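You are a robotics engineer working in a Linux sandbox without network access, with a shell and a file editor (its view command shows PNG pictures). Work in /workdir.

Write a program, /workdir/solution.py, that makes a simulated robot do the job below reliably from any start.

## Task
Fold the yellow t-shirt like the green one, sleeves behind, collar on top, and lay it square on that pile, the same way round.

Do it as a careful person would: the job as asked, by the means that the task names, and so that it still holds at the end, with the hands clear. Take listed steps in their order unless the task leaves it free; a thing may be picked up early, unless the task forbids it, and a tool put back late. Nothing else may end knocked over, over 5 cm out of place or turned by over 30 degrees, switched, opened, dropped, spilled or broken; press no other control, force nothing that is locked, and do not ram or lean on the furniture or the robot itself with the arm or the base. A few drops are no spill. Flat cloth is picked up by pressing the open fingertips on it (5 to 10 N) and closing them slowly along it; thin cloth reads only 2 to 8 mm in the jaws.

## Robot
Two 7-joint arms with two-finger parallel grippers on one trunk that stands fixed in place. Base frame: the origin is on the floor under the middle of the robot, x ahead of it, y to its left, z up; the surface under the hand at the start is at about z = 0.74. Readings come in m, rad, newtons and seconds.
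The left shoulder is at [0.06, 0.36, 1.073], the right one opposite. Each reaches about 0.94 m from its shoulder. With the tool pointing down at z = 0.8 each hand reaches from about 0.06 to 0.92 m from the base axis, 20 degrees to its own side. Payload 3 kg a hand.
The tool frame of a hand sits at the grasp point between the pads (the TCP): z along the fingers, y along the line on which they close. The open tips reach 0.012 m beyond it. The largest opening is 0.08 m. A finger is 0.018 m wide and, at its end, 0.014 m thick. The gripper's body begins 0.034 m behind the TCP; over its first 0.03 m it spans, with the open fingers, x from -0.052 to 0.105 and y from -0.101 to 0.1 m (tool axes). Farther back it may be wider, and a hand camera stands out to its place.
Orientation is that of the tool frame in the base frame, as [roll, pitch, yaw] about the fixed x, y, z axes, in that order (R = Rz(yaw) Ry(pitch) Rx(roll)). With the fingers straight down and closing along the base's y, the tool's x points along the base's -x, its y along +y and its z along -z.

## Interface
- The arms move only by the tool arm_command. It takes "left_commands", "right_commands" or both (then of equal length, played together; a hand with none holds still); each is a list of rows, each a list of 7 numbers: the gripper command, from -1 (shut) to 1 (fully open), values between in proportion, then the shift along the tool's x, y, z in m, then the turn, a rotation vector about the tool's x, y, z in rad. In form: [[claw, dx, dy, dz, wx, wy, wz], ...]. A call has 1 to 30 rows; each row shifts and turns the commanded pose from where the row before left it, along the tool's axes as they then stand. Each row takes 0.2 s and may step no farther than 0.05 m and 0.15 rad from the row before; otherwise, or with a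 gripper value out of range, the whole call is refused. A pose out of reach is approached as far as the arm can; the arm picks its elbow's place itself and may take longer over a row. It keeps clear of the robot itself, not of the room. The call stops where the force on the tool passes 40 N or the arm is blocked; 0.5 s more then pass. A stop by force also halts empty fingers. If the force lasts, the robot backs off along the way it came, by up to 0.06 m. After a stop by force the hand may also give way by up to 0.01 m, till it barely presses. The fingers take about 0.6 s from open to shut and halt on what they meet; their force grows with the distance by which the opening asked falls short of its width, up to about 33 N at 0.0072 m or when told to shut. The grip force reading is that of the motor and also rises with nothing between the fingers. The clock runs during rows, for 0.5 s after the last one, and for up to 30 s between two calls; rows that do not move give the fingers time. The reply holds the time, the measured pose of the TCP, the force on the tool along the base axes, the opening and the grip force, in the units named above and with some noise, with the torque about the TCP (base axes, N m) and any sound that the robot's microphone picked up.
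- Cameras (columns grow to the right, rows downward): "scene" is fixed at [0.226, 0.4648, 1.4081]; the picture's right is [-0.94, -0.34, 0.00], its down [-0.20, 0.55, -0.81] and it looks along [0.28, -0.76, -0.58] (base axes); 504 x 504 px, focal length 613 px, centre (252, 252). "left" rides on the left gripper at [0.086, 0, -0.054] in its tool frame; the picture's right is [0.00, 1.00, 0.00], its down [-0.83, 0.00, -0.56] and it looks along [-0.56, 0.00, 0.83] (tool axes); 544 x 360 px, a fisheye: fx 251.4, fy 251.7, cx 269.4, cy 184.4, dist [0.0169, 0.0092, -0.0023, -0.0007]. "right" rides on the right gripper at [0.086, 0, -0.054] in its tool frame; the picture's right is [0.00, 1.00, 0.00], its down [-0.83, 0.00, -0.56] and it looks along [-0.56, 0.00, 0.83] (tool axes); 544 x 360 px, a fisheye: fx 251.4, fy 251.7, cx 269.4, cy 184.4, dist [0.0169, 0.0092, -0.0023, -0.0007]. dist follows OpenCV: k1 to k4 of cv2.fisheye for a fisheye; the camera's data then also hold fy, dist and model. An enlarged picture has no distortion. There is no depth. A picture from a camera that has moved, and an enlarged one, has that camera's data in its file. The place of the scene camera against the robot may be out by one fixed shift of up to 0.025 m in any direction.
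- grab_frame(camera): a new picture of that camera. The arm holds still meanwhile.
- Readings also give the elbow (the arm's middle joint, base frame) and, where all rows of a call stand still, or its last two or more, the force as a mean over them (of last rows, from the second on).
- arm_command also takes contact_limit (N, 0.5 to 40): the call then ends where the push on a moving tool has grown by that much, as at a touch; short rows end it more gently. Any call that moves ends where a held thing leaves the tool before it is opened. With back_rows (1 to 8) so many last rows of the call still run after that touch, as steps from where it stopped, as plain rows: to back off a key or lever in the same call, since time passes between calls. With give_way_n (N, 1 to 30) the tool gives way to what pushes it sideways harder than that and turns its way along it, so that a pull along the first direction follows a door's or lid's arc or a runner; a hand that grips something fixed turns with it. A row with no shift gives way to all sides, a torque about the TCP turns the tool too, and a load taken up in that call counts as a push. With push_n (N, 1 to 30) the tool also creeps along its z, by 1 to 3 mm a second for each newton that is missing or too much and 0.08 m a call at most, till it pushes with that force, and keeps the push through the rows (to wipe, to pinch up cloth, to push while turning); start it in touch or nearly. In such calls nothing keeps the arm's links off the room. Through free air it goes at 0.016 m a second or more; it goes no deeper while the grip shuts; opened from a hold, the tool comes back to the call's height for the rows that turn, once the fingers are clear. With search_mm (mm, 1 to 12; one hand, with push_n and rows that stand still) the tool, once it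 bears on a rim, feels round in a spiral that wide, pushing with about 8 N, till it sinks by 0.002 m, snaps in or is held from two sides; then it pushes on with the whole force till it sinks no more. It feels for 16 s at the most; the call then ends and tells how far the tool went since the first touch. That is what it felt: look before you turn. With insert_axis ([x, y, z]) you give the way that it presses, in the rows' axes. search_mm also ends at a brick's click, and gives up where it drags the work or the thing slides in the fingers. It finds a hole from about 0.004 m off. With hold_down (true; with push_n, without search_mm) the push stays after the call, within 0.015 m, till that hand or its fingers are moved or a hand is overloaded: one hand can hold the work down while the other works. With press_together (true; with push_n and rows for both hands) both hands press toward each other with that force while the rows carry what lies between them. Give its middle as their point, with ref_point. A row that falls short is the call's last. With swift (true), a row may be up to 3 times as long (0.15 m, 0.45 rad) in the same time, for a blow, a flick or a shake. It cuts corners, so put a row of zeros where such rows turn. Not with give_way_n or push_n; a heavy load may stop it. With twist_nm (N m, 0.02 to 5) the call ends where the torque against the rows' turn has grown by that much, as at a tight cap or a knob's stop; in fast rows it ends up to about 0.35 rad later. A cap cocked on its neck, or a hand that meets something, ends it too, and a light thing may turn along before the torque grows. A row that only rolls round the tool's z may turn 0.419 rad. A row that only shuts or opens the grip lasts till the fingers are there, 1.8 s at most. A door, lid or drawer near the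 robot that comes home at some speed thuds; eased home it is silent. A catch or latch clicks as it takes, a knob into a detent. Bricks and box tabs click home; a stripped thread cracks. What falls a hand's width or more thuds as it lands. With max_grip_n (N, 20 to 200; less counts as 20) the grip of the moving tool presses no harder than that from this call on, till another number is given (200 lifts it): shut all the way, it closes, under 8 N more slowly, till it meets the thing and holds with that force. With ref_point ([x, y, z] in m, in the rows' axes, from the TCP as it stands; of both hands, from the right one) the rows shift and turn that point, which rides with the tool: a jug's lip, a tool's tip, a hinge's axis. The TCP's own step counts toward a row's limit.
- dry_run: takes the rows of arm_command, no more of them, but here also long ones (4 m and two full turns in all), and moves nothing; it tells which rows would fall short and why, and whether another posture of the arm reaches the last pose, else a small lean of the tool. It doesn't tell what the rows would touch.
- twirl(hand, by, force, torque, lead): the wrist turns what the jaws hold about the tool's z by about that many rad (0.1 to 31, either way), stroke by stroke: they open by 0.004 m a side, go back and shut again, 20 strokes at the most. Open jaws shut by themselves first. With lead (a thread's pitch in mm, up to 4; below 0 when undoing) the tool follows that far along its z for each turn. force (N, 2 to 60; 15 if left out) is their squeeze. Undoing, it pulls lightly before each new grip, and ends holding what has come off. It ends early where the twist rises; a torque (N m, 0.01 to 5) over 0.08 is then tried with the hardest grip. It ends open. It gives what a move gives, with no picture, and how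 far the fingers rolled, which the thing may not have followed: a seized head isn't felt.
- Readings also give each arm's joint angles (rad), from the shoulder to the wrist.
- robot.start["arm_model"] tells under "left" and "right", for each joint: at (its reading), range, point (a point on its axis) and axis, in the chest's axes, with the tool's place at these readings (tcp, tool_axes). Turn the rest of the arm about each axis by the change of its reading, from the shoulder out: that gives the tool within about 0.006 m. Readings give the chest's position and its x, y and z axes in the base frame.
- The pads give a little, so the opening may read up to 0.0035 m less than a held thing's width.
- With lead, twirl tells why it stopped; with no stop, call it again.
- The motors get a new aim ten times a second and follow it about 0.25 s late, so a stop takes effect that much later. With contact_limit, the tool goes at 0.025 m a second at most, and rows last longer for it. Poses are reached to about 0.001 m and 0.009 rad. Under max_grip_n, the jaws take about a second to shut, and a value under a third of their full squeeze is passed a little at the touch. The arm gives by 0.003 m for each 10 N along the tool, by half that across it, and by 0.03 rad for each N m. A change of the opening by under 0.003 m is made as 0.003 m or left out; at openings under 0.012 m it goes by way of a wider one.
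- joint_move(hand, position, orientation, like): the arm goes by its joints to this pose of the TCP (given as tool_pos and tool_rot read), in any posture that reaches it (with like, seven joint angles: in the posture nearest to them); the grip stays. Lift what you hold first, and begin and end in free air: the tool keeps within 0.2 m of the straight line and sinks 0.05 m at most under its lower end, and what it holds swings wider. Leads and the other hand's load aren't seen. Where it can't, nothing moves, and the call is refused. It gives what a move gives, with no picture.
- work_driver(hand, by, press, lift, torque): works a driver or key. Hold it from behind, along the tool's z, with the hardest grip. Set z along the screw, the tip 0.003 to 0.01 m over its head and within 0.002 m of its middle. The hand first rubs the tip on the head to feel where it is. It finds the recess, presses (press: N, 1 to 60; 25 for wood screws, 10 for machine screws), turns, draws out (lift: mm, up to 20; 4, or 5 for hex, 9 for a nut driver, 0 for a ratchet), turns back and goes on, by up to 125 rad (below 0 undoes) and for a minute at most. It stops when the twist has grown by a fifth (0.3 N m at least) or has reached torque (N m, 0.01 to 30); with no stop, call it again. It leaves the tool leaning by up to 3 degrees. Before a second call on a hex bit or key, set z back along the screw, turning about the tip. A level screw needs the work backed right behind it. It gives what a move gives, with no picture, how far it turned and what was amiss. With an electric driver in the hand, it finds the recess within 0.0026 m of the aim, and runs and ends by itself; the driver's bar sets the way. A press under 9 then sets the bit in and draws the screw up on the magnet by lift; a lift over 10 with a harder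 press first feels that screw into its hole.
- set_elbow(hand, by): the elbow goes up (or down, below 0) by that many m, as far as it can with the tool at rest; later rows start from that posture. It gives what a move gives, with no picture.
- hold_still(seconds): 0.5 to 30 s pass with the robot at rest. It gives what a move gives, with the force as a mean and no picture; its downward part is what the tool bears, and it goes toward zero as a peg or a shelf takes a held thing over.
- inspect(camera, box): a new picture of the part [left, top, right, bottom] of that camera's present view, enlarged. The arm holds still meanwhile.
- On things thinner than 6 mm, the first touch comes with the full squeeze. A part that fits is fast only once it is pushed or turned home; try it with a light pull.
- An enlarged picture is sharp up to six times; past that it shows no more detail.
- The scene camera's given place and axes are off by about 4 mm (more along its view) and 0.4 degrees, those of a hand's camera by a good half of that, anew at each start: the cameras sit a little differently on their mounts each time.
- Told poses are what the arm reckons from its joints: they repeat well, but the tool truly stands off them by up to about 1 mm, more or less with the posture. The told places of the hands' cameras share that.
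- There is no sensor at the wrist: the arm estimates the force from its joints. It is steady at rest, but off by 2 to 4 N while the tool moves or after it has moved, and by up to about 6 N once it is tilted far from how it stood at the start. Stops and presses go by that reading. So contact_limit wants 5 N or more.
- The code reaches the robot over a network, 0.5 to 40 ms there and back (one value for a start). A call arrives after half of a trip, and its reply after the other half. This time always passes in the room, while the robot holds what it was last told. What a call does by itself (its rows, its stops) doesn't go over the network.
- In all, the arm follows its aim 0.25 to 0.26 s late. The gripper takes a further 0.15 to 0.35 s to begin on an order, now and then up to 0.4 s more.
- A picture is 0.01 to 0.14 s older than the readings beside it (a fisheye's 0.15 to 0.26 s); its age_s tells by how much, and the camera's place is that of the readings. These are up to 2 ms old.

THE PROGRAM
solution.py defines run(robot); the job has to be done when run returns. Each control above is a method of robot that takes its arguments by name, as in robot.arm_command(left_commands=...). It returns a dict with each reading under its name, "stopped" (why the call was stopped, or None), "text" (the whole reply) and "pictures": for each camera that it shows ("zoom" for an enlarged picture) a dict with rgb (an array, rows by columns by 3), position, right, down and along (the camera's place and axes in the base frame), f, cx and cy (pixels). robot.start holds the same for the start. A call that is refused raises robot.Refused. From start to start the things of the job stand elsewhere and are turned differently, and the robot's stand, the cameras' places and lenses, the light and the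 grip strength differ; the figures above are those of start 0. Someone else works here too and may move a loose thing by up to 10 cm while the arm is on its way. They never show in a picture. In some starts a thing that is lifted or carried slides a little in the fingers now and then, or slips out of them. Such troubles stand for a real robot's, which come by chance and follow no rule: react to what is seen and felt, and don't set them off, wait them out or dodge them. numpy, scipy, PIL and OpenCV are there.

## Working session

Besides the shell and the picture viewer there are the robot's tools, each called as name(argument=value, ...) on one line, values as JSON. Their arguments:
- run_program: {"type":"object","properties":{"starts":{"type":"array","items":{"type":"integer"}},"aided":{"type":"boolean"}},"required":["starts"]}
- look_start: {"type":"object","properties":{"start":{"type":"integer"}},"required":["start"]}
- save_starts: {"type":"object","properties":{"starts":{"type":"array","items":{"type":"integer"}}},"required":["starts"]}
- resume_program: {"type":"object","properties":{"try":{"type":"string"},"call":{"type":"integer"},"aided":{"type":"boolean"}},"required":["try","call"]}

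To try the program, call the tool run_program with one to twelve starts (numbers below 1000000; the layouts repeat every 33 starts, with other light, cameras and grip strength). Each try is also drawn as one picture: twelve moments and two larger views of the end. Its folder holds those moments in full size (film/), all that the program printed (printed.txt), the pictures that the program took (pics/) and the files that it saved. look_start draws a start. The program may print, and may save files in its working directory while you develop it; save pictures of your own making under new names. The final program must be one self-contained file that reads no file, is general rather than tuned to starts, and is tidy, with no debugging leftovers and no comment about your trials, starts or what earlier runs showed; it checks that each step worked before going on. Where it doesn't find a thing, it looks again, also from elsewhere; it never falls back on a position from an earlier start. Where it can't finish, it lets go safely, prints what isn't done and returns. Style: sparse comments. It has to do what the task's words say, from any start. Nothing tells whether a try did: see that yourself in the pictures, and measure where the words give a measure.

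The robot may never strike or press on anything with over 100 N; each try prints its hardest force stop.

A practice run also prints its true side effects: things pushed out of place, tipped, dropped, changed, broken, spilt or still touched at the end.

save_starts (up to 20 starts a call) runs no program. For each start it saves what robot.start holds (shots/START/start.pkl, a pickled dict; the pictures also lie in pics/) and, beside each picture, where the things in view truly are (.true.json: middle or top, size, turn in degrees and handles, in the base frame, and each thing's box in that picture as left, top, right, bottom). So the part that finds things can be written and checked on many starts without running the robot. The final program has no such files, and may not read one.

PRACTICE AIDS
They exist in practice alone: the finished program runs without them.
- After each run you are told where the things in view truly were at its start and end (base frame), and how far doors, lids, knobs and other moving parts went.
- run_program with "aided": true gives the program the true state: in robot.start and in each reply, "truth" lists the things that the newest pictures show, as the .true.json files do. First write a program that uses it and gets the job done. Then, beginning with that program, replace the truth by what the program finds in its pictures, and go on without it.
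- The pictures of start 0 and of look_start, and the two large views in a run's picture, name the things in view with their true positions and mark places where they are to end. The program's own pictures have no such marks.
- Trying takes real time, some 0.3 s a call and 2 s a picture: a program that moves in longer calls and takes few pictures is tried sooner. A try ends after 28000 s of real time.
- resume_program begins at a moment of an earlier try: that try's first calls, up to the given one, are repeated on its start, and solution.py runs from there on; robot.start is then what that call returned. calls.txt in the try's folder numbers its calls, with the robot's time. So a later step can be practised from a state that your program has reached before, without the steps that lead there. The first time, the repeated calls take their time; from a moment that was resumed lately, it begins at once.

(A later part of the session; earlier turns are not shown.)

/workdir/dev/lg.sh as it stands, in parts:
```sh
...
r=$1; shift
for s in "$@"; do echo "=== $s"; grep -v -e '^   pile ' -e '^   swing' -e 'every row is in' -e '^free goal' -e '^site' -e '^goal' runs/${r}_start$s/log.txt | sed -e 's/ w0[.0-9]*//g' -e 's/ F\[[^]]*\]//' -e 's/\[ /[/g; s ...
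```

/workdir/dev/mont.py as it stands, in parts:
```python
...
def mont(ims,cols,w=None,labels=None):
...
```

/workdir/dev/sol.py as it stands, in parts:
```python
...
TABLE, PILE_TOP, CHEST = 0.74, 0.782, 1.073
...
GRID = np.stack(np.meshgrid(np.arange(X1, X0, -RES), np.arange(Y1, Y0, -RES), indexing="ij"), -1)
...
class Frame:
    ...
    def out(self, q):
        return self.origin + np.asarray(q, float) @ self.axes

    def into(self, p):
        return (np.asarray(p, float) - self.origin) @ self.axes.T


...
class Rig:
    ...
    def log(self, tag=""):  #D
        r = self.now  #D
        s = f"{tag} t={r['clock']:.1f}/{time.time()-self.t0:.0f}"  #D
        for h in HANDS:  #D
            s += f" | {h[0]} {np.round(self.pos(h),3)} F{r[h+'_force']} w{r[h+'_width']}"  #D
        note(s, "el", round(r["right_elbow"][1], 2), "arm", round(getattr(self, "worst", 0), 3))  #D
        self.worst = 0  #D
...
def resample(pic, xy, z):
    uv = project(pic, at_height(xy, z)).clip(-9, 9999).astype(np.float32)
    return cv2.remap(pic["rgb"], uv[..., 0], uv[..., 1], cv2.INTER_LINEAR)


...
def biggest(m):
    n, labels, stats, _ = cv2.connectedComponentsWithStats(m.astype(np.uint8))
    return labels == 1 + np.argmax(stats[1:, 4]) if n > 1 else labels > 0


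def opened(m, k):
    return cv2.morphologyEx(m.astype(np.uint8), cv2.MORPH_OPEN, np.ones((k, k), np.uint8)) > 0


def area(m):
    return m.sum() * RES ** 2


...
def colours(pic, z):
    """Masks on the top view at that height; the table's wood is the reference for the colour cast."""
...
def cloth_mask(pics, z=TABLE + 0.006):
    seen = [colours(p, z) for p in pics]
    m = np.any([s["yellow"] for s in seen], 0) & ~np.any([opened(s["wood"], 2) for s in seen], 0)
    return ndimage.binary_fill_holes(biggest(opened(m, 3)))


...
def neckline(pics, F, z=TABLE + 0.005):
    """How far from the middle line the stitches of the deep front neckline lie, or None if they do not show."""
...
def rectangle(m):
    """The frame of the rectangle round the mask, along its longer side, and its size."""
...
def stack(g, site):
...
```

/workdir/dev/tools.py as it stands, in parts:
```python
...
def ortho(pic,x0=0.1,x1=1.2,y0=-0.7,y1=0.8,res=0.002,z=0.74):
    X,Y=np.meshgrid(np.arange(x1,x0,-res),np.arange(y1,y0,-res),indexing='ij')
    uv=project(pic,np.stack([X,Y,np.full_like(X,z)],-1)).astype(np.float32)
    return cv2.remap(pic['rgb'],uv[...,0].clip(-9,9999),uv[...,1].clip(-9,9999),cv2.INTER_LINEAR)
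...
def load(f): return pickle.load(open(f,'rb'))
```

View /workdir/dev/m1.png

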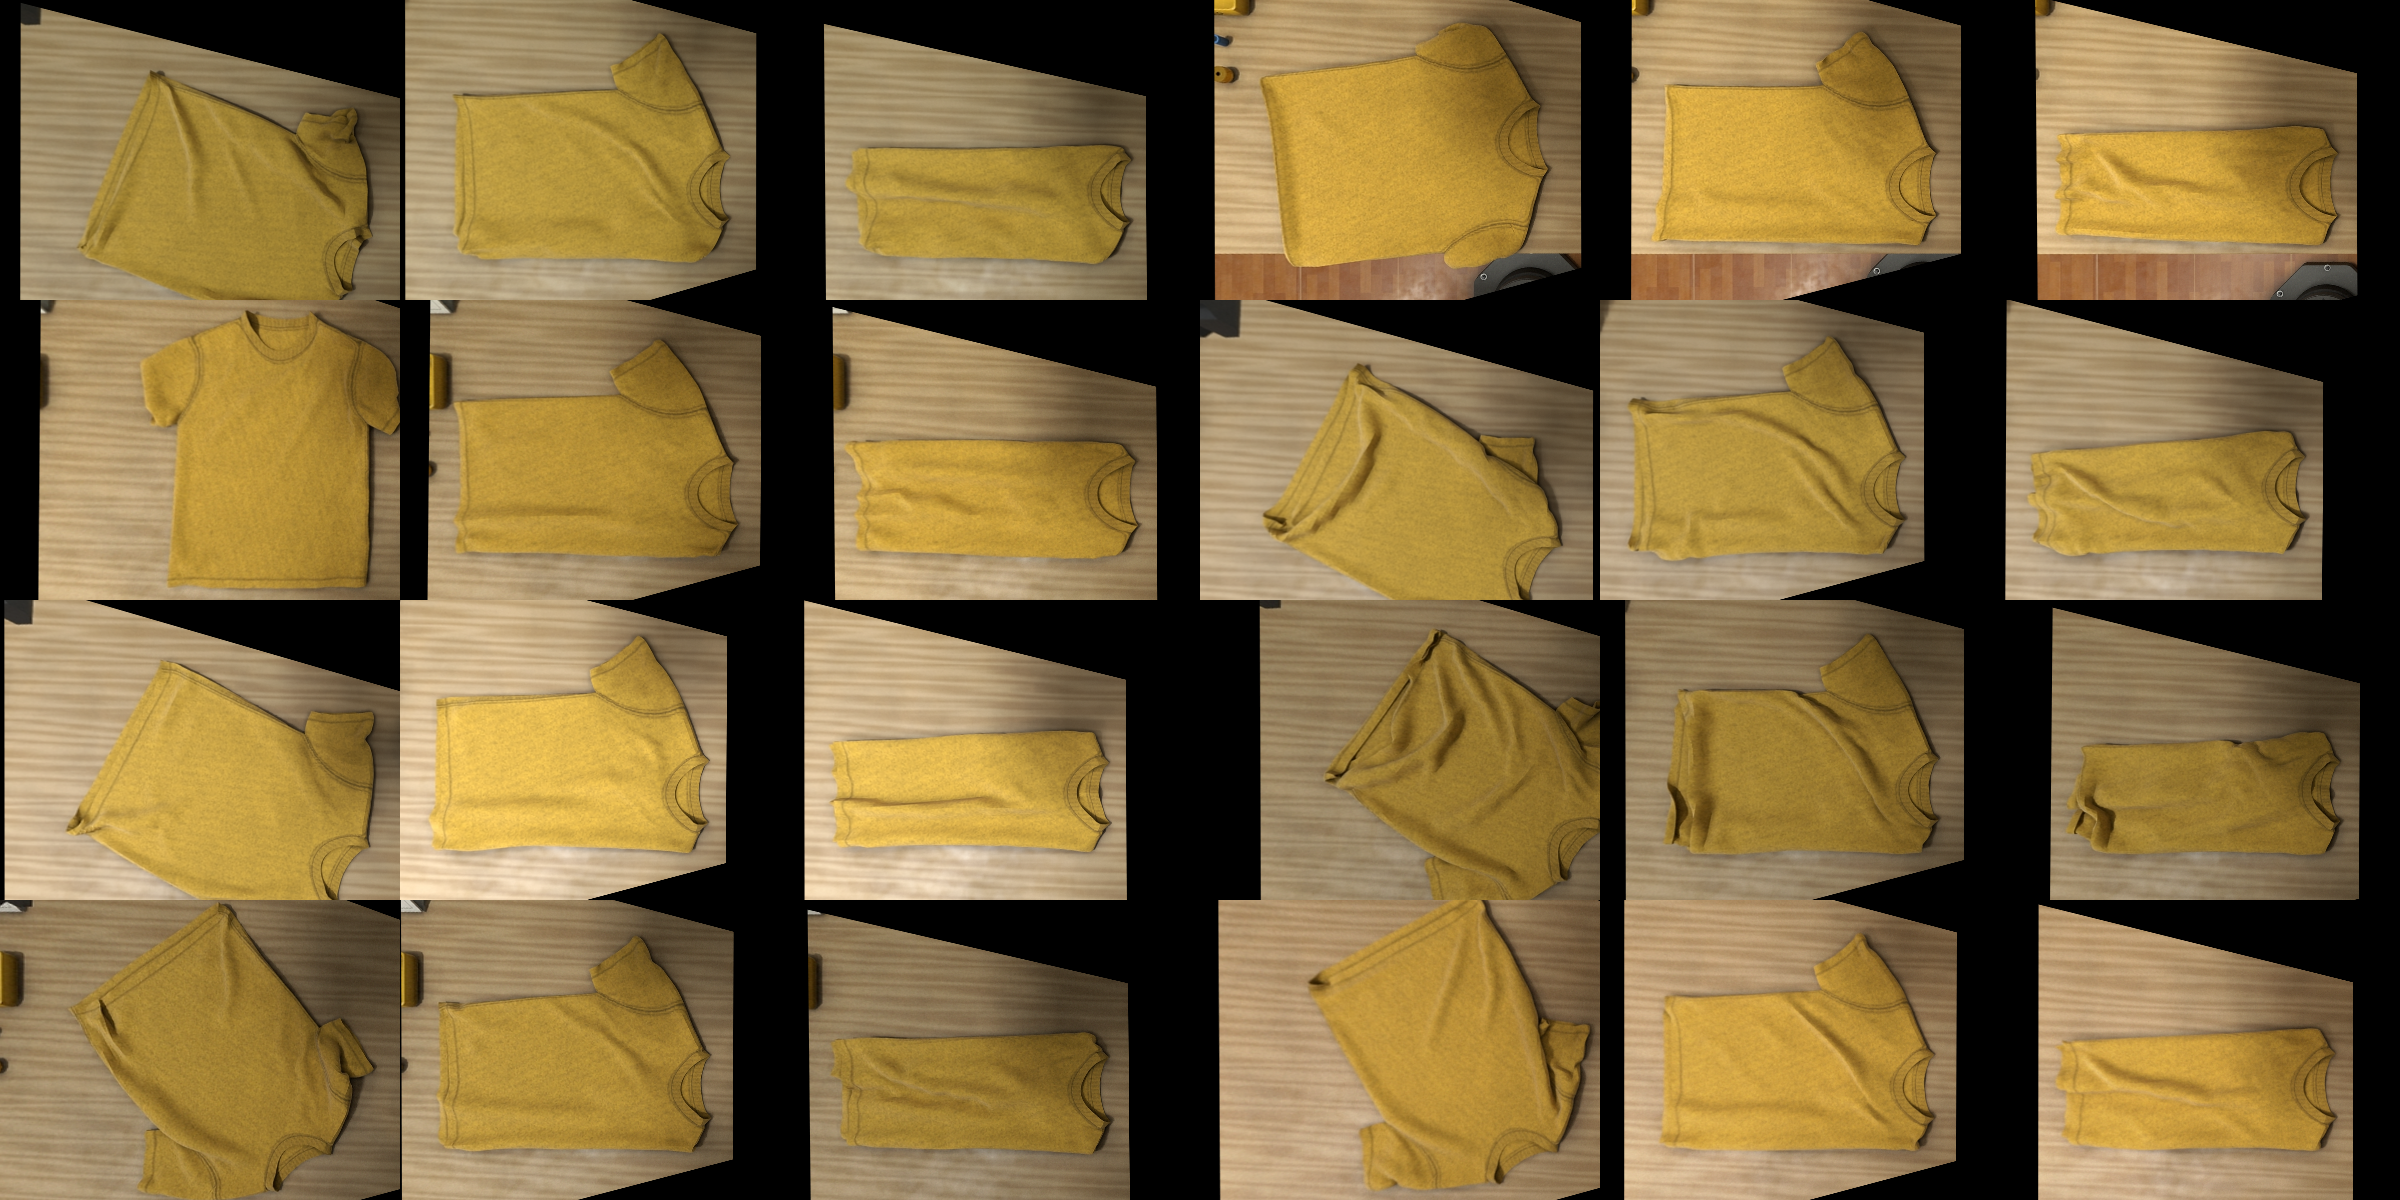

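```bash
cd /workdir; python3 - <<'E'
from dev.tools import *
for s in (0,1,2,3,5,7,9,12):
    for tag in ('one','strip'):
      for f in sorted(glob.glob(f'runs/026_start{s}/v*{tag}_rz.pkl'))[:1]:
        t=[t for t in load(f)['truth'] if 'yellow t' in t['name']][0]
        c=np.array(t['corners']); o=np.array(t['own_corners'])
        print(s,tag,'edges x', c[:,0].round(3), 'hem corners x',o[:2,0],'y',o[:2,1],'z',o[:2,2],'cuffs',o[2:,0],o[2:,2],'neck',t['neck'][0],'top',t['top_z'],t['lies_open'])
E
```

```text
0 one edges x [0.443 0.449 0.788 0.694] hem corners x [0.695 0.461] y [0.345 0.329] z [0.755 0.742] cuffs [0.531 0.788] [0.741 0.75 ] neck 0.547 top 0.767 0.79
0 strip edges x [0.463 0.439 0.612 0.607] hem corners x [0.556 0.468] y [0.343 0.328] z [0.742 0.742] cuffs [0.535 0.561] [0.741 0.741] neck 0.544 top 0.772 0.51
1 one edges x [0.464 0.458 0.789 0.712] hem corners x [0.712 0.528] y [0.337 0.341] z [0.749 0.742] cuffs [0.597 0.789] [0.741 0.753] neck 0.555 top 0.76 0.75
1 strip edges x [0.473 0.455 0.638 0.632] hem corners x [0.574 0.531] y [0.339 0.337] z [0.742 0.741] cuffs [0.602 0.534] [0.742 0.745] neck 0.551 top 0.766 0.51
2 one edges x [0.448 0.442 0.779 0.687] hem corners x [0.687 0.507] y [0.35  0.334] z [0.742 0.742] cuffs [0.567 0.779] [0.741 0.75 ] neck 0.538 top 0.762 0.77
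2 strip edges x [0.451 0.451 0.615 0.624] hem corners x [0.571 0.505] y [0.344 0.331] z [0.742 0.741] cuffs [0.57  0.503] [0.741 0.745] neck 0.538 top 0.766 0.52
3 one edges x [0.451 0.446 0.791 0.692] hem corners x [0.685 0.465] y [0.386 0.365] z [0.758 0.744] cuffs [0.543 0.783] [0.741 0.749] neck 0.545 top 0.766 0.77
3 strip edges x [0.462 0.442 0.633 0.601] hem corners x [0.535 0.472] y [0.378 0.361] z [0.742 0.743] cuffs [0.546 0.501] [0.741 0.745] neck 0.545 top 0.769 0.5
5 one edges x [0.453 0.443 0.782 0.688] hem corners x [0.678 0.509] y [0.385 0.385] z [0.749 0.742] cuffs [0.578 0.782] [0.741 0.749] neck 0.539 top 0.764 0.76
5 strip edges x [0.463 0.445 0.633 0.616] hem corners x [0.576 0.52 ] y [0.378 0.381] z [0.742 0.742] cuffs [0.583 0.521] [0.741 0.746] neck 0.539 top 0.767 0.5
7 one edges x [0.465 0.446 0.789 0.706] hem corners x [0.706 0.471] y [0.318 0.305] z [0.746 0.742] cuffs [0.547 0.789] [0.741 0.746] neck 0.544 top 0.771 0.76
7 strip edges x [0.456 0.443 0.633 0.613] hem corners x [0.539 0.478] y [0.308 0.301] z [0.746 0.742] cuffs [0.548 0.521] [0.741 0.741] neck 0.54 top 0.776 0.48
9 one edges x [0.452 0.445 0.785 0.683] hem corners x [0.672 0.513] y [0.375 0.366] z [0.752 0.741] cuffs [0.556 0.785] [0.741 0.748] neck 0.547 top 0.764 0.75
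9 strip edges x [0.465 0.443 0.632 0.621] hem corners x [0.593 0.52 ] y [0.372 0.36 ] z [0.742 0.742] cuffs [0.559 0.52 ] [0.741 0.745] neck 0.545 top 0.769 0.52
12 one edges x [0.452 0.446 0.791 0.688] hem corners x [0.688 0.499] y [0.339 0.327] z [0.749 0.741] cuffs [0.56  0.781] [0.741 0.75 ] neck 0.544 top 0.764 0.77
12 strip edges x [0.449 0.443 0.635 0.605] hem corners x [0.556 0.503] y [0.335 0.322] z [0.742 0.741] cuffs [0.568 0.52 ] [0.741 0.747] neck 0.546 top 0.768 0.53
```

```bash
cd /workdir; python3 - <<'E'
from dev.tools import *
import re
ims=[];lab=[]
for s in (0,3,7,12,9,5):
    L=open(f'runs/026_start{s}/log.txt').read().split('\n')
    k=min(i for i,l in enumerate(L) if l.startswith('one t'))
    near=[l for l in L[:k] if 'near t' in l][-1]; shut=[l for l in L[:k] if 'shut' in l][-1]; hung=[l for l in L[:k] if 'hung' in l][-1]
    print(s,re.findall(r'w0[.\d]*',shut),re.findall(r'w0[.\d]*',hung))
    p=np.array([float(v) for v in re.search(r'l \[([^\]]*)\]',near).group(1).split()])
    fs=sorted(glob.glob(f'runs/026_start{s}/v*_rz.pkl'))
    k=min(i for i,f in enumerate(fs) if '_one' in f)
    P=load(fs[k-1].replace('_rz','_lz').replace(fs[k-1].split('/')[-1][:4],'v%03d'%(int(fs[k-1].split('/')[-1][1:4])-1)))
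    t=[t for t in load(fs[k-1])['truth'] if 'yellow t' in t['name']][0]
    W=400;h=0.12
    im=ortho(P,p[0]-h,p[0]+h,p[1]-h,p[1]+h,2*h/W,z=0.745)[:W,:W,::-1].copy()
    cv2.circle(im,(W//2,W//2),5,(0,0,255),2)
    for o in t['own_corners'][:2]:
        cv2.circle(im,(int((p[1]+h-o[1])/(2*h)*W),int((p[0]+h-o[0])/(2*h)*W)),5,(255,0,0),2)
    print(t['own_corners'][:2],p)
    ims.append(im); lab.append(str(s))
    P=load(fs[k].replace('_rz','_lz').replace(fs[k].split('/')[-1][:4],'v%03d'%(int(fs[k].split('/')[-1][1:4])-1)))
    ims.append(ortho(P,0.4,0.64,0.18,0.42,0.24/W,z=0.745)[:W,:W,::-1].copy()); lab.append(str(s))
cv2.imwrite('dev/m1.png',mont(ims,4,W,lab))
E
```

```text
0 ['w0.0042', 'w0.0039'] ['w0.0039', 'w0.0039']
[[0.726, 0.188, 0.758], [0.45, 0.307, 0.751]] [0.497 0.265 0.755]
3 ['w0.0022', 'w0.0044'] ['w0.0022', 'w0.0042']
[[0.735, 0.187, 0.759], [0.493, 0.315, 0.753]] [0.525 0.284 0.755]
7 ['w0.0046', 'w0.0034'] ['w0.0042', 'w0.0034']
[[0.786, 0.058, 0.746], [0.574, 0.22, 0.747]] [0.592 0.189 0.756]
12 ['w0.0039', 'w0.0037'] ['w0.0039', 'w0.0037']
[[0.85, 0.001, 0.754], [0.702, 0.25, 0.761]] [0.724 0.194 0.755]
9 ['w0.004', 'w0.0041'] ['w0.0038', 'w0.004']
[[0.828, 0.088, 0.753], [0.675, 0.322, 0.752]] [0.691 0.259 0.756]
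5 ['w0.0039', 'w0.0042'] ['w0.0036', 'w0.0039']
[[0.734, 0.182, 0.749], [0.484, 0.324, 0.757]] [0.523 0.278 0.755]
```

View /workdir/dev/m1.png

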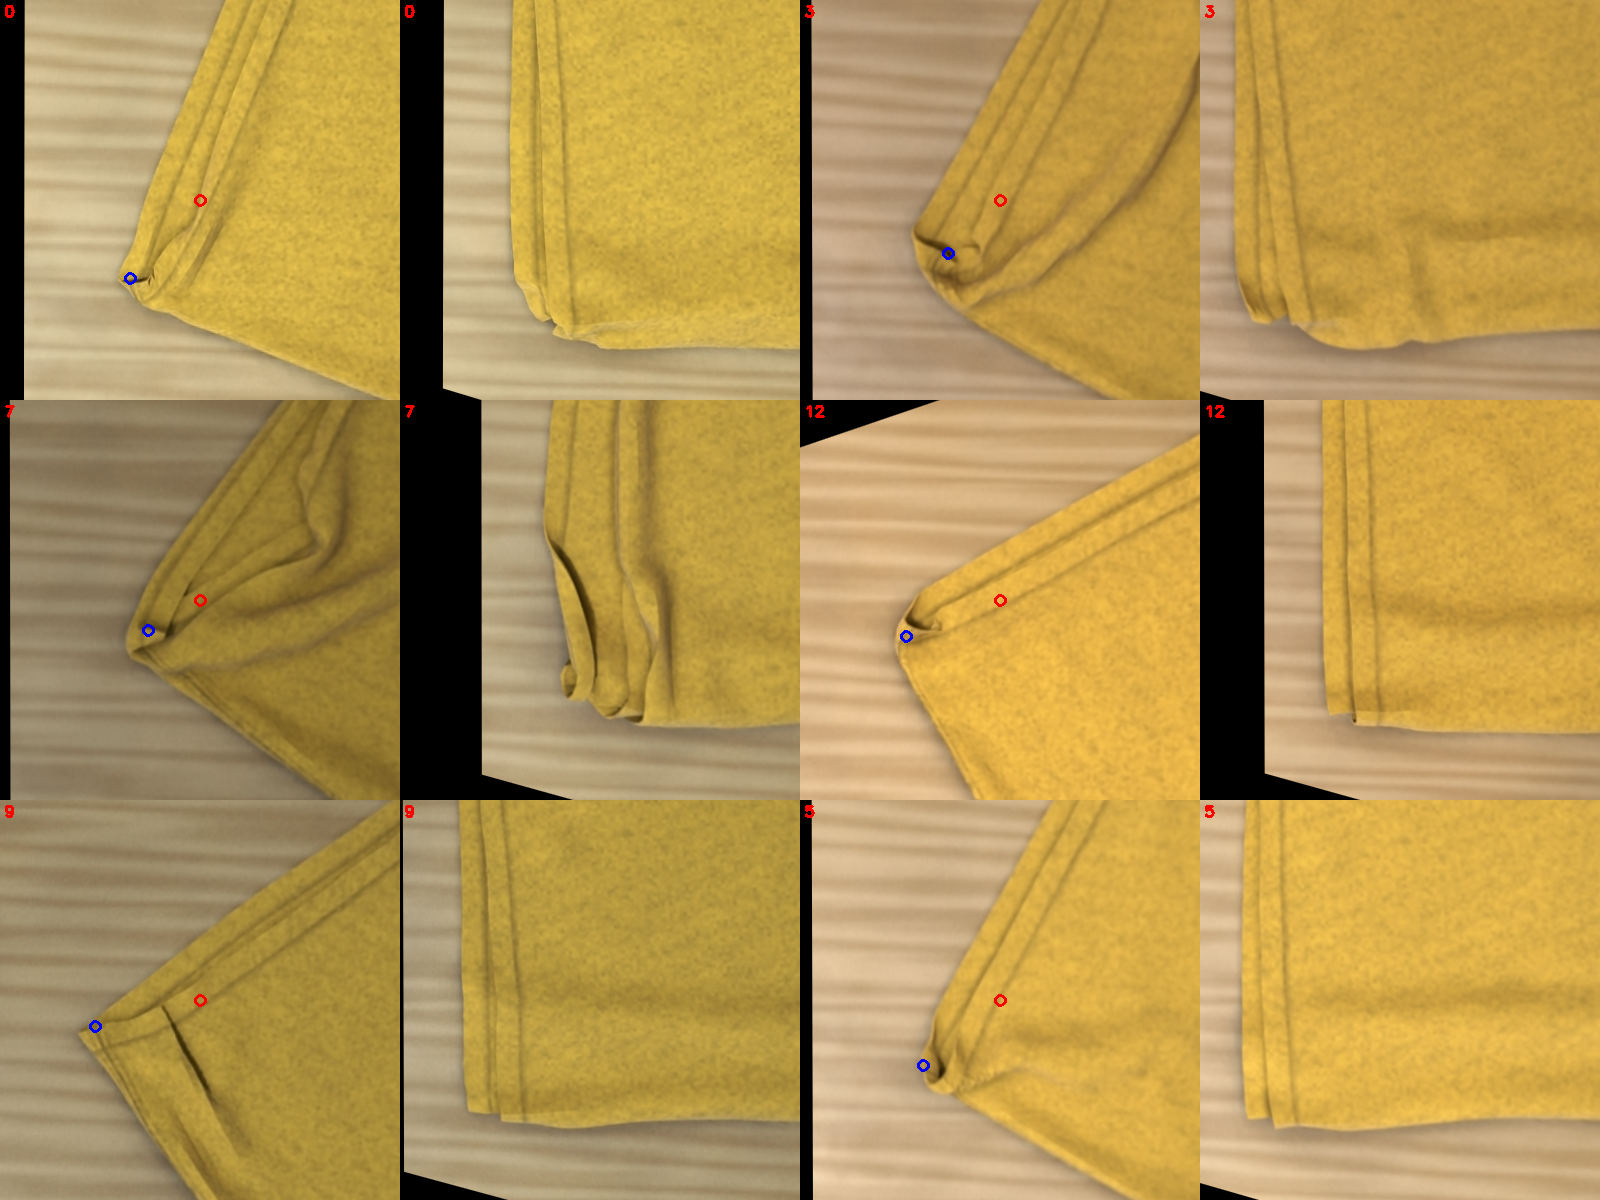

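```bash
cd /workdir; python3 - <<'E'
from dev.tools import *
import re
for s in (0,1,2,3,5,7,9,12):
    L=open(f'runs/026_start{s}/log.txt').read().split('\n')
    print(s,[ (re.search(r'l \[([^\]]*)\]',l).group(1),re.findall(r'w0[.\d]*',l)[0]) for l in L if 'shut' in l][:2])
    fs=sorted(glob.glob(f'runs/026_start{s}/v*_rz.pkl'))
    for f in [f for f in fs if 'flat' in f or 'trail' in f][:2]:
        t=[t for t in load(f)['truth'] if 'yellow t' in t['name']][0]
        print('   ',f[-18:],t['centre'],t['top_z'])
E
cat runs/026_start3/printed.txt | cut -c1-300; ls runs/026_start3 | head -8
```

```text
0 [(' 0.471 -0.098  0.765', 'w0.0075'), ('0.556 0.19  0.755', 'w0.0048')]
    0/v008_flat_rz.pkl [0.416, -0.048, 0.77] 0.818
    /v010_trail_rz.pkl [0.493, 0.317, 0.758] 0.801
1 [(' 0.742 -0.16   0.769', 'w0.0086'), ('0.647 0.045 0.755', 'w0.0043')]
    1/v008_flat_rz.pkl [0.687, -0.162, 0.77] 0.818
    /v010_trail_rz.pkl [0.599, 0.202, 0.761] 0.807
2 [(' 0.558 -0.27   0.766', 'w0.0062'), ('0.442 0.067 0.756', 'w0.0048')]
    2/v008_flat_rz.pkl [0.502, -0.221, 0.77] 0.818
    /v010_trail_rz.pkl [0.475, 0.219, 0.757] 0.795
3 [(' 0.508 -0.103  0.762', 'w0.0073'), ('0.516 0.168 0.755', 'w0.0044')]
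    3/v008_flat_rz.pkl [0.455, -0.058, 0.77] 0.818
    /v010_trail_rz.pkl [0.487, 0.309, 0.757] 0.795
5 [(' 0.6   -0.134  0.76 ', 'w0.0081'), ('0.415 0.209 0.755', 'w0.005')]
    5/v008_flat_rz.pkl [0.526, -0.092, 0.77] 0.818
    /v010_trail_rz.pkl [0.486, 0.338, 0.755] 0.794
7 [(' 0.598 -0.136  0.761', 'w0.0061'), ('0.451 0.101 0.755', 'w0.0046')]
    7/v008_flat_rz.pkl [0.542, -0.11, 0.77] 0.818
    /v010_trail_rz.pkl [0.482, 0.241, 0.758] 0.796
9 [(' 0.598 -0.136  0.762', 'w0.0074'), ('0.488 0.148 0.754', 'w0.0049')]
    9/v008_flat_rz.pkl [0.53, -0.094, 0.77] 0.818
    /v010_trail_rz.pkl [0.489, 0.286, 0.756] 0.792
12 [(' 0.59  -0.066  0.759', 'w0.0046'), ('0.466 0.104 0.755', 'w0.0048')]
    2/v008_flat_rz.pkl [0.532, -0.053, 0.77] 0.818
    /v010_trail_rz.pkl [0.49, 0.249, 0.757] 0.797
calls.txt
film
film.png
log.txt
pics
printed.txt
solution.py
v001_site_l.pkl
```

```bash
cd /workdir; for s in 0 1 2 3 5 7 9 12; do echo == $s; grep -e shut -e TROUBLE -e '^fit' -e '^length' runs/026_start$s/log.txt | sed -e 's/ F\[[^]]*\]//g' -e 's/ el .*//' -e 's/\[ /[/g; s/  */ /g' | cut -c1-150 | head -24; done
```

```text
== 0
fit top 0.192 [0.49, -0.036] -175.18 hem -0.214 -173.798 off [-0.264, -0.013] area 0.028 bare/stray 923.2 0.0 front False
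 shut* t=22.0/151 | l [0.471 -0.098 0.765] w0.0075 | r [0.33 -0.3 1.15] w0.0801
length 0.232
 shut* t=46.6/353 | l [0.556 0.19 0.755] w0.0048 | r [0.33 -0.3 1.15] w0.0801
length 0.421
 shut* t=66.6/576 | l [0.478 0.394 0.775] w0.0045 | r [0.495 -0.011 0.757] w0.0045
fit top 0.307 [0.391, 0.094] 9.372 hem 0.391 -0.003 off [-0.107, -0.02] area 0.104 bare/stray 380.56 51.0 front False
 shut* t=92.2/761 | l [0.435 0.253 0.756] w0.0039 | r [0.33 -0.3 1.151] w0.0801
length 0.486
 shut* t=112.0/932 | l [0.48 0.396 0.775] w0.0033 | r [0.441 -0.077 0.754] w0.0045
fit top 0.721 [0.504, -0.022] 40.845 hem 0.204 87.89 off [-0.217, 0.167] area 0.092 bare/stray 458.24 3.12 front True
 shut* t=137.3/1117 | l [0.457 0.116 0.754] w0.003 | r [0.636 -0.086 0.755] w0.003
fit top 0.589 [0.821, 0.07] 148.207 hem 0.548 149.787 off [-0.007, -0.001] area 0.131 bare/stray 54.68 0.0 front False
 shut* t=166.9/1382 | l [0.545 0.392 0.755] w0.0036 | r [0.405 0.167 0.755] w0.0033
fit top 0.605 [0.424, -0.141] 69.464 hem 0.61 68.094 off [-0.005, -0.015] area 0.132 bare/stray 51.48 0.0 front True
 shut* t=198.3/1582 | l [0.497 0.265 0.755] w0.0042 | r [0.346 -0.061 0.754] w0.0039
 shut* t=224.1/1810 | l [0.612 0.322 0.755] w0.0039 | r [0.62 -0.039 0.755] w0.0042
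TROUBLE the side folds are untidy
fit top 0.196 [0.452, 0.045] 25.188 hem 0.225 1.435 off [-0.274, -0.021] area 0.072 bare/stray 804.8 109.52 front False
 shut* t=260.7/1982 | l [0.458 -0.049 0.758] w0.0051 | r [0.33 -0.3 1.15] w0.0801
length 0.409
 shut* t=281.2/2110 | l [0.431 0.002 0.755] w0.0048 | r [0.33 -0.3 1.15] w0.0801
length 0.371
 shut* t=305.3/2257 | l [0.536 0.043 0.755] w0.0045 | r [0.33 -0.3 1.15] w0.0801
== 1
fit top 0.181 [0.734, -0.094] -135.325 hem -0.221 -139.273 off [-0.268, -0.012] area 0.027 bare/stray 1027.88 0.0 front False
 shut t=19.5/144 | l [0.742 -0.16 0.769] w0.0086 | r [0.33 -0.3 1.15] w0.0799
length 0.285
 shut* t=43.2/359 | l [0.647 0.045 0.755] w0.0043 | r [0.33 -0.3 1.15] w0.0799
length 0.432
 shut t=62.2/562 | l [0.59 0.309 0.774] w0.0041 | r [0.568 -0.109 0.756] w0.007
fit top 0.388 [0.646, 0.179] -41.755 hem -0.157 -39.815 off [-0.113, -0.045] area 0.075 bare/stray 652.24 28.44 front False
 shut* t=84.4/680 | l [0.756 0.229 0.76 ] w0.0 | r [0.33 -0.3 1.15] w0.0796
fit top 0.351 [0.646, 0.178] -40.933 hem -0.16 -40.62 off [-0.111, -0.052] area 0.075 bare/stray 660.96 35.44 front False
 shut* t=105.9/816 | l [0.753 -0.16 0.758] w0.0052 | r [0.33 -0.3 1.15] w0.0796
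length 0.439
 shut* t=124.3/989 | l [0.591 0.308 0.772] w0.0041 | r [0.504 -0.108 0.755] w0.0059
fit top 0.768 [0.581, 0.183] -40.865 hem 0.349 -103.271 off [-0.188, -0.176] area 0.103 bare/stray 333.96 1.2 front False
 shut* t=153.1/1223 | l [0.713 0.247 0.755] w0.0034 | r [0.538 0.043 0.755] w0.0038
fit top 0.603 [0.895, -0.004] -179.643 hem 0.691 -179.415 off [-0.001, 0.01] area 0.136 bare/stray 42.0 0.0 front True
 shut* t=176.4/1448 | l [0.475 0.122 0.755] w0.0032 | r [0.48 -0.153 0.754] w0.0041
fit top 0.732 [0.626, -0.114] 97.291 hem 0.7 95.947 off [-0.002, 0.003] area 0.137 bare/stray 38.12 0.0 front True
 shut* t=204.9/1654 | l [0.482 0.278 0.755] w0.004 | r [0.526 -0.078 0.755] w0.004
 shut* t=234.0/1886 | l [0.64 0.311 0.755] w0.0041 | r [0.647 -0.052 0.755] w0.004
 shut* t=282.5/2058 | l [0.632 -0.062 0.757] w0.004 | r [0.469 -0.061 0.757] w0.0043
== 2
fit top 0.252 [0.581, -0.215] -178.821 hem -0.139 -177.983 off [-0.261, -0.032] area 0.031 bare/stray 999.08 0.0 front False
 shut* t=20.2/147 | l [0.558 -0.27 0.766] w0.0062 | r [0.33 -0.3 1.15] w0.0801
length 0.252
 shut* t=42.8/363 | l [0.442 0.067 0.756] w0.0048 | r [0.33 -0.3 1.15] w0.0801
length 0.413
 shut* t=64.2/585 | l [0.476 0.3 0.774] w0.0045 | r [0.444 -0.096 0.754] w0.0053
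fit top 0.436 [0.608, -0.124] 58.969 hem -0.112 31.145 off [-0.211, -0.035] area 0.057 bare/stray 749.44 1.8 front False
 shut* t=89.2/782 | l [0.708 0.236 0.76 ] w0.0084 | r [0.33 -0.3 1.15] w0.0798
length 0.424
 shut* t=116.0/989 | l [0.42 -0.106 0.754] w0.005 | r [0.33 -0.3 1.15] w0.0798
length 0.37
 shut* t=141.0/1207 | l [0.401 -0.044 0.754] w0.0053 | r [0.329 -0.3 1.15 ] w0.0798
length 0.435
 shut* t=160.5/1435 | l [0.478 0.303 0.774] w0.0053 | r [0.558 -0.111 0.755] w0.0048
fit top 0.801 [0.491, -0.085] 39.498 hem 0.382 -0.814 off [-0.179, -0.038] area 0.096 bare/stray 411.56 1.48 front False
 shut* t=184.2/1612 | l [0.45 0.055 0.755] w0.0034 | r [0.622 -0.153 0.755] w0.0036
fit top 0.695 [0.826, -0.014] 178.846 hem 0.66 -180.0 off [0.006, -0.012] area 0.139 bare/stray 37.56 0.0 front True
 shut* t=209.1/1840 | l [0.413 -0.083 0.755] w0.0042 | r [0.778 -0.107 0.755] w0.0042
 shut* t=234.9/2012 | l [0.62 0.316 0.755] w0.0039 | r [0.625 -0.051 0.755] w0.0039
 shut* t=281.8/2198 | l [0.611 -0.064 0.757] w0.0031 | r [0.447 -0.059 0.756] w0.0042
== 3
fit top 0.259 [0.539, -0.039] 178.558 hem -0.175 175.295 off [-0.261, -0.012] area 0.029 bare/stray 1020.76 0.0 front False
 shut* t=22.7/135 | l [0.508 -0.103 0.762] w0.0073 | r [0.33 -0.3 1.15] w0.0801
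length 0.25
 shut* t=41.9/307 | l [0.516 0.168 0.755] w0.0044 | r [0.33 -0.3 1.15] w0.0801
length 0.402
 shut* t=61.4/506 | l [0.48 0.4 0.776] w0.004 | r [0.379 0.024 0.754] w0.0044
fit top 0.771 [0.501, 0.036] 44.896 hem 0.33 92.73 off [-0.213, 0.154] area 0.089 bare/stray 469.72 1.56 front True
 shut* t=86.7/701 | l [0.449 0.173 0.755] w0.0035 | r [0.639 -0.018 0.754] w0.0042
fit top 0.38 [0.772, 0.021] 130.918 hem 0.612 148.477 off [-0.032, 0.05] area 0.127 bare/stray 150.76 17.08 front False
 shut* t=115.2/917 | l [0.537 0.378 0.756] w0.0037 | r [0.412 0.168 0.755] w0.0042
fit top 0.483 [0.416, -0.103] 63.077 hem 0.548 62.019 off [-0.025, -0.026] area 0.124 bare/stray 119.76 0.0 front True
 shut* t=143.2/1140 | l [0.506 0.304 0.755] w0.004 | r [0.728 0.183 0.757] w0.0042
fit top 0.556 [0.404, -0.101] 63.092 hem 0.564 61.507 off [-0.012, -0.023] area 0.128 bare/stray 82.36 0.0 front True
 shut* t=173.6/1387 | l [0.525 0.284 0.756] w0.0022 | r [0.341 -0.016 0.755] w0.0044
 shut* t=201.0/1568 | l [0.61 0.363 0.755] w0.0042 | r [0.637 0.004 0.755] w0.0042
 shut* t=250.8/1852 | l [0.624 -0.004 0.758] w0.0033 | r [0.455 -0.01 0.757] w0.0037
== 5
fit top 0.198 [0.578, -0.027] -146.022 hem -0.206 -152.316 off [-0.268, -0.012] area 0.028 bare/stray 1026.2 0.0 front False
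 shut* t=24.1/152 | l [0.6 -0.134 0.76 ] w0.0081 | r [0.329 -0.3 1.15 ] w0.0801
length 0.208
 shut* t=45.7/364 | l [0.415 0.209 0.755] w0.005 | r [0.33 -0.3 1.15] w0.0801
length 0.446
 shut* t=65.5/574 | l [0.48 0.396 0.775] w0.0034 | r [0.378 -0.023 0.754] w0.005
fit top 0.759 [0.503, 0.039] 40.143 hem 0.343 -1.386 off [-0.216, -0.046] area 0.082 bare/stray 533.84 1.96 front True
 shut* t=89.6/772 | l [0.46 0.179 0.754] w0.0034 | r [0.636 -0.026 0.755] w0.0042
fit top 0.685 [0.828, 0.054] 150.253 hem 0.574 148.779 off [-0.003, -0.006] area 0.136 bare/stray 27.6 0.0 front False
 shut* t=114.2/987 | l [0.538 0.386 0.754] w0.0034 | r [0.404 0.162 0.755] w0.0034
fit top 0.642 [0.401, -0.122] 59.211 hem 0.636 60.315 off [0.0, 0.011] area 0.142 bare/stray 5.92 0.6 front True
 shut* t=138.7/1187 | l [0.523 0.279 0.755] w0.0039 | r [0.343 -0.033 0.755] w0.0042
 shut* t=169.5/1454 | l [0.626 0.362 0.754] w0.005 | r [0.638 -0.001 0.755] w0.005
 shut* t=213.9/1695 | l [0.625 -0.008 0.758] w0.0031 | r [0.462 -0.009 0.758] w0.007
== 7
fit top 0.277 [0.627, -0.104] 172.927 hem -0.204 173.725 off [-0.265, -0.004] area 0.028 bare/stray 1025.24 0.0 front False
 shut* t=21.4/152 | l [0.598 -0.136 0.761] w0.0061 | r [0.33 -0.3 1.15] w0.0802
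length 0.24
 shut* t=47.4/377 | l [0.451 0.101 0.755] w0.0046 | r [0.33 -0.3 1.15] w0.0802
length 0.416
 shut* t=68.6/608 | l [0.481 0.327 0.775] w0.0042 | r [0.427 -0.071 0.754] w0.0046
fit top 0.811 [0.498, -0.073] 43.943 hem 0.327 0.877 off [-0.181, -0.04] area 0.09 bare/stray 465.28 0.68 front True
 shut* t=92.3/795 | l [0.447 0.064 0.755] w0.0034 | r [0.632 -0.131 0.754] w0.003
fit top 0.622 [0.825, 0.003] -179.194 hem 0.568 178.304 off [0.001, -0.024] area 0.136 bare/stray 47.04 0.0 front False
 shut* t=117.6/983 | l [0.413 0.126 0.755] w0.0034 | r [0.402 -0.117 0.755] w0.0034
TROUBLE the arms would meet
fit top 0.643 [0.814, 0.006] -178.764 hem 0.461 -179.992 off [-0.01, -0.018] area 0.133 bare/stray 54.08 0.88 front False
 shut* t=143.7/1119 | l [0.422 0.124 0.754] w0.0042 | r [0.41 -0.114 0.755] w0.0038
TROUBLE the arms would meet
fit top 0.637 [0.812, 0.004] -179.936 hem 0.519 178.08 off [-0.008, -0.016] area 0.135 bare/stray 43.12 1.72 front False
 shut* t=170.9/1260 | l [0.412 0.127 0.755] w0.0038 | r [0.398 -0.112 0.755] w0.0042
fit top 0.597 [0.44, -0.177] 53.221 hem 0.579 52.904 off [-0.025, 0.008] area 0.128 bare/stray 71.84 0.0 front True
 shut* t=200.1/1495 | l [0.592 0.189 0.756] w0.0046 | r [0.391 -0.082 0.755] w0.0034
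 shut t=226.9/1692 | l [0.624 0.301 0.756] w0.0034 | r [0.639 -0.066 0.755] w0.0038
 shut* t=281.1/1957 | l [0.624 -0.081 0.757] w0.0027 | r [0.457 -0.086 0.757] w0.0019
== 9
fit top 0.19 [0.6, -0.042] -158.369 hem -0.222 -164.483 off [-0.267, -0.014] area 0.028 bare/stray 1029.32 0.0 front False
 shut* t=16.4/90 | l [0.598 -0.136 0.762] w0.0074 | r [0.33 -0.3 1.15] w0.0799
length 0.215
 shut* t=39.9/332 | l [0.488 0.148 0.754] w0.0049 | r [0.33 -0.3 1.15] w0.0799
length 0.462
 shut* t=59.6/537 | l [0.48 0.35 0.774] w0.0047 | r [0.403 -0.091 0.755] w0.0045
fit top 0.809 [0.504, -0.028] 43.428 hem 0.352 0.523 off [-0.205, -0.061] area 0.091 bare/stray 455.68 2.36 front True
 shut* t=83.0/721 | l [0.454 0.109 0.755] w0.0045 | r [0.639 -0.087 0.755] w0.004
fit top 0.65 [0.837, 0.042] 161.401 hem 0.547 159.886 off [-0.003, -0.023] area 0.135 bare/stray 37.76 0.0 front False
 shut t=109.2/922 | l [0.488 0.299 0.755] w0.0027 | r [0.409 0.069 0.755] w0.0052
fit top 0.668 [0.41, -0.045] 35.792 hem 0.601 36.012 off [-0.003, -0.008] area 0.135 bare/stray 31.24 0.0 front True
 shut* t=134.9/1136 | l [0.691 0.259 0.756] w0.004 | r [0.392 0.062 0.755] w0.0041
 shut* t=158.0/1323 | l [0.624 0.355 0.755] w0.0043 | r [0.64 -0.008 0.755] w0.0043
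 shut* t=206.2/1588 | l [0.625 -0.019 0.757] w0.0031 | r [0.458 -0.019 0.758] w0.0061
== 12
fit top 0.201 [0.62, -0.038] 175.611 hem -0.192 171.371 off [-0.263, -0.011] area 0.029 bare/stray 1017.72 0.0 front False
 shut* t=21.8/144 | l [0.59 -0.066 0.759] w0.0046 | r [0.33 -0.3 1.15] w0.0801
length 0.265
 shut* t=45.4/351 | l [0.466 0.104 0.755] w0.0048 | r [0.33 -0.3 1.15] w0.0801
length 0.442
 shut t=66.3/572 | l [0.502 0.352 0.773] w0.0027 | r [0.492 -0.076 0.755] w0.0044
fit top 0.402 [0.564, -0.065] 39.05 hem 0.324 1.728 off [-0.211, -0.015] area 0.081 bare/stray 620.92 35.48 front False
 shut* t=87.9/717 | l [0.708 0.271 0.756] w0.0 | r [0.33 -0.3 1.15] w0.0797
fit top 0.385 [0.566, -0.065] 38.456 hem 0.329 1.675 off [-0.222, -0.024] area 0.079 bare/stray 637.88 40.08 front False
 shut* t=106.4/820 | l [0.655 -0.161 0.756] w0.0044 | r [0.33 -0.3 1.15] w0.0797
length 0.413
 shut* t=133.1/1029 | l [0.417 -0.041 0.755] w0.007 | r [0.33 -0.301 1.151] w0.0797
length 0.421
 shut* t=149.4/1208 | l [0.496 0.352 0.776] w0.0066 | r [0.564 -0.05 0.754] w0.0037
fit top 0.71 [0.529, -0.015] 33.458 hem 0.377 -4.233 off [-0.202, -0.036] area 0.087 bare/stray 510.92 2.12 front True
 shut* t=173.1/1476 | l [0.501 0.128 0.755] w0.0044 | r [0.653 -0.095 0.754] w0.0049
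fit top 0.636 [0.859, 0.01] -179.428 hem 0.653 179.463 off [-0.003, -0.029] area 0.136 bare/stray 54.48 1.48 front False
 shut* t=199.9/1688 | l [0.444 0.159 0.755] w0.0039 | r [0.44 -0.098 0.754] w0.0034
fit top 0.641 [0.415, -0.085] 31.51 hem 0.613 29.282 off [-0.004, -0.015] area 0.134 bare/stray 35.92 0.12 front True
 shut t=224.4/1917 | l [0.724 0.194 0.755] w0.0039 | r [0.403 0.027 0.755] w0.0037
 shut* t=248.7/2039 | l [0.621 0.315 0.755] w0.0037 | r [0.639 -0.045 0.754] w0.0036
 shut* t=298.0/2219 | l [0.626 -0.057 0.758] w0.0027 | r [0.459 -0.06 0.758] w0.0036
```

```bash
cd /workdir; cat > dev/t9.py <<'E'
import sys; sys.path.insert(0,'/workdir/dev')
import sol,pickle,cv2,numpy as np
from sol import *
sol.note=print
pic=pickle.load(open('runs/027_start9/v016_pile_rz.pkl','rb'))
print(pic['position'],pic['rgb'].shape,pic['f'],[t for t in pic['truth']])
pile=Frame([0.564,-0.272],np.radians(-21.8))
m=cloth_mask([pic],PILE_TOP+0.012); Q=pile.into(GRID[m])
for ds in (0,-0.005,-0.01,0.005):
  for z in (0.01,0.02):
    print(ds,z,end=' ');neckline([pic],Frame(pile.out([Q[:,0].max()+ds,0]),pile.angle+np.pi),PILE_TOP+z)
s,t=np.meshgrid(np.arange(0.16,-0.16,-0.0005),np.arange(0.16,-0.16,-0.0005),indexing='ij')
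im=resample(pic,pile.out(np.stack([s,t],-1)),PILE_TOP+0.015)[...,::-1].copy()
cv2.rectangle(im,(320-189,320-229),(320+189,320+229),(255,0,0),1)
cv2.imwrite('dev/m1.png',im)
for f in ('v005_hung_l','v006_hung_r','v007_turned_l','v008_turned_r','v009_lower_l','v010_lower_r'):
    p=pickle.load(open(f'runs/027_start9/{f}.pkl','rb'))
    m=biggest(opened(colours(p,PILE_TOP-0.004)['green'],5))
    print(f,area(m), m.any() and (rectangle(m)[0].origin,rectangle(m)[1]))
E
python3 -m dev.t9
```

```text
[ 0.5575 -0.1352  1.2557] (544, 544, 3) 448.7 [{'name': 'yellow t-shirt', 'centre': [0.564, -0.269, 0.794], 'corners': [[0.438, -0.321, 0.804], [0.616, -0.401, 0.781], [0.691, -0.199, 0.798], [0.5, -0.156, 0.808]], 'top_z': 0.816, 'own_corners': [[0.679, -0.221, 0.786], [0.63, -0.341, 0.791], [0.608, -0.277, 0.796], [0.605, -0.306, 0.802]], 'lies_open': 0.3, 'neck': [0.664, -0.302, 0.783]}, {'name': 'folded green t-shirt', 'centre': [0.56, -0.269, 0.771], 'size': [0.189, 0.229, 0.021], 'yaw': -113.0, 'tilt': 0, 'foot_top_z': [0.761, 0.782]}]
0 0.01    neck 0.005313134542568649 -0.0023365987061508085
0 0.02    neck 0.004462754226161039 -0.004053393837812961
-0.005 0.01    neck 0.005157758864760152 -0.0008962194498128006
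-0.005 0.02    neck 0.004561391947421162 -0.0028109302982770976
-0.01 0.01    neck 0.006088082797182809 -0.0007635791842063379
-0.01 0.02    neck 0.005624655209603282 -0.0015205641353548567
0.005 0.01    neck 0.005194782077353591 -0.006263414121761481
0.005 0.02    neck 0.014268809818462264 -0.006154795907391861
v005_hung_l 0.028748 (array([ 0.54932471, -0.25197887]), array([0.17549878, 0.17452864]))
v006_hung_r 0.034404 (array([ 0.55109161, -0.25969263]), array([0.21090149, 0.17427533]))
v007_turned_l 0.0 False
v008_turned_r 0.0040279999999999995 (array([ 0.58805182, -0.19187933]), array([0.19590923, 0.0286248 ]))
v009_lower_l 0.015332 (array([ 0.58666974, -0.32689914]), array([0.22451451, 0.11129942]))
v010_lower_r 0.035848 (array([ 0.56406958, -0.2692774 ]), array([0.21447174, 0.18435526]))
```

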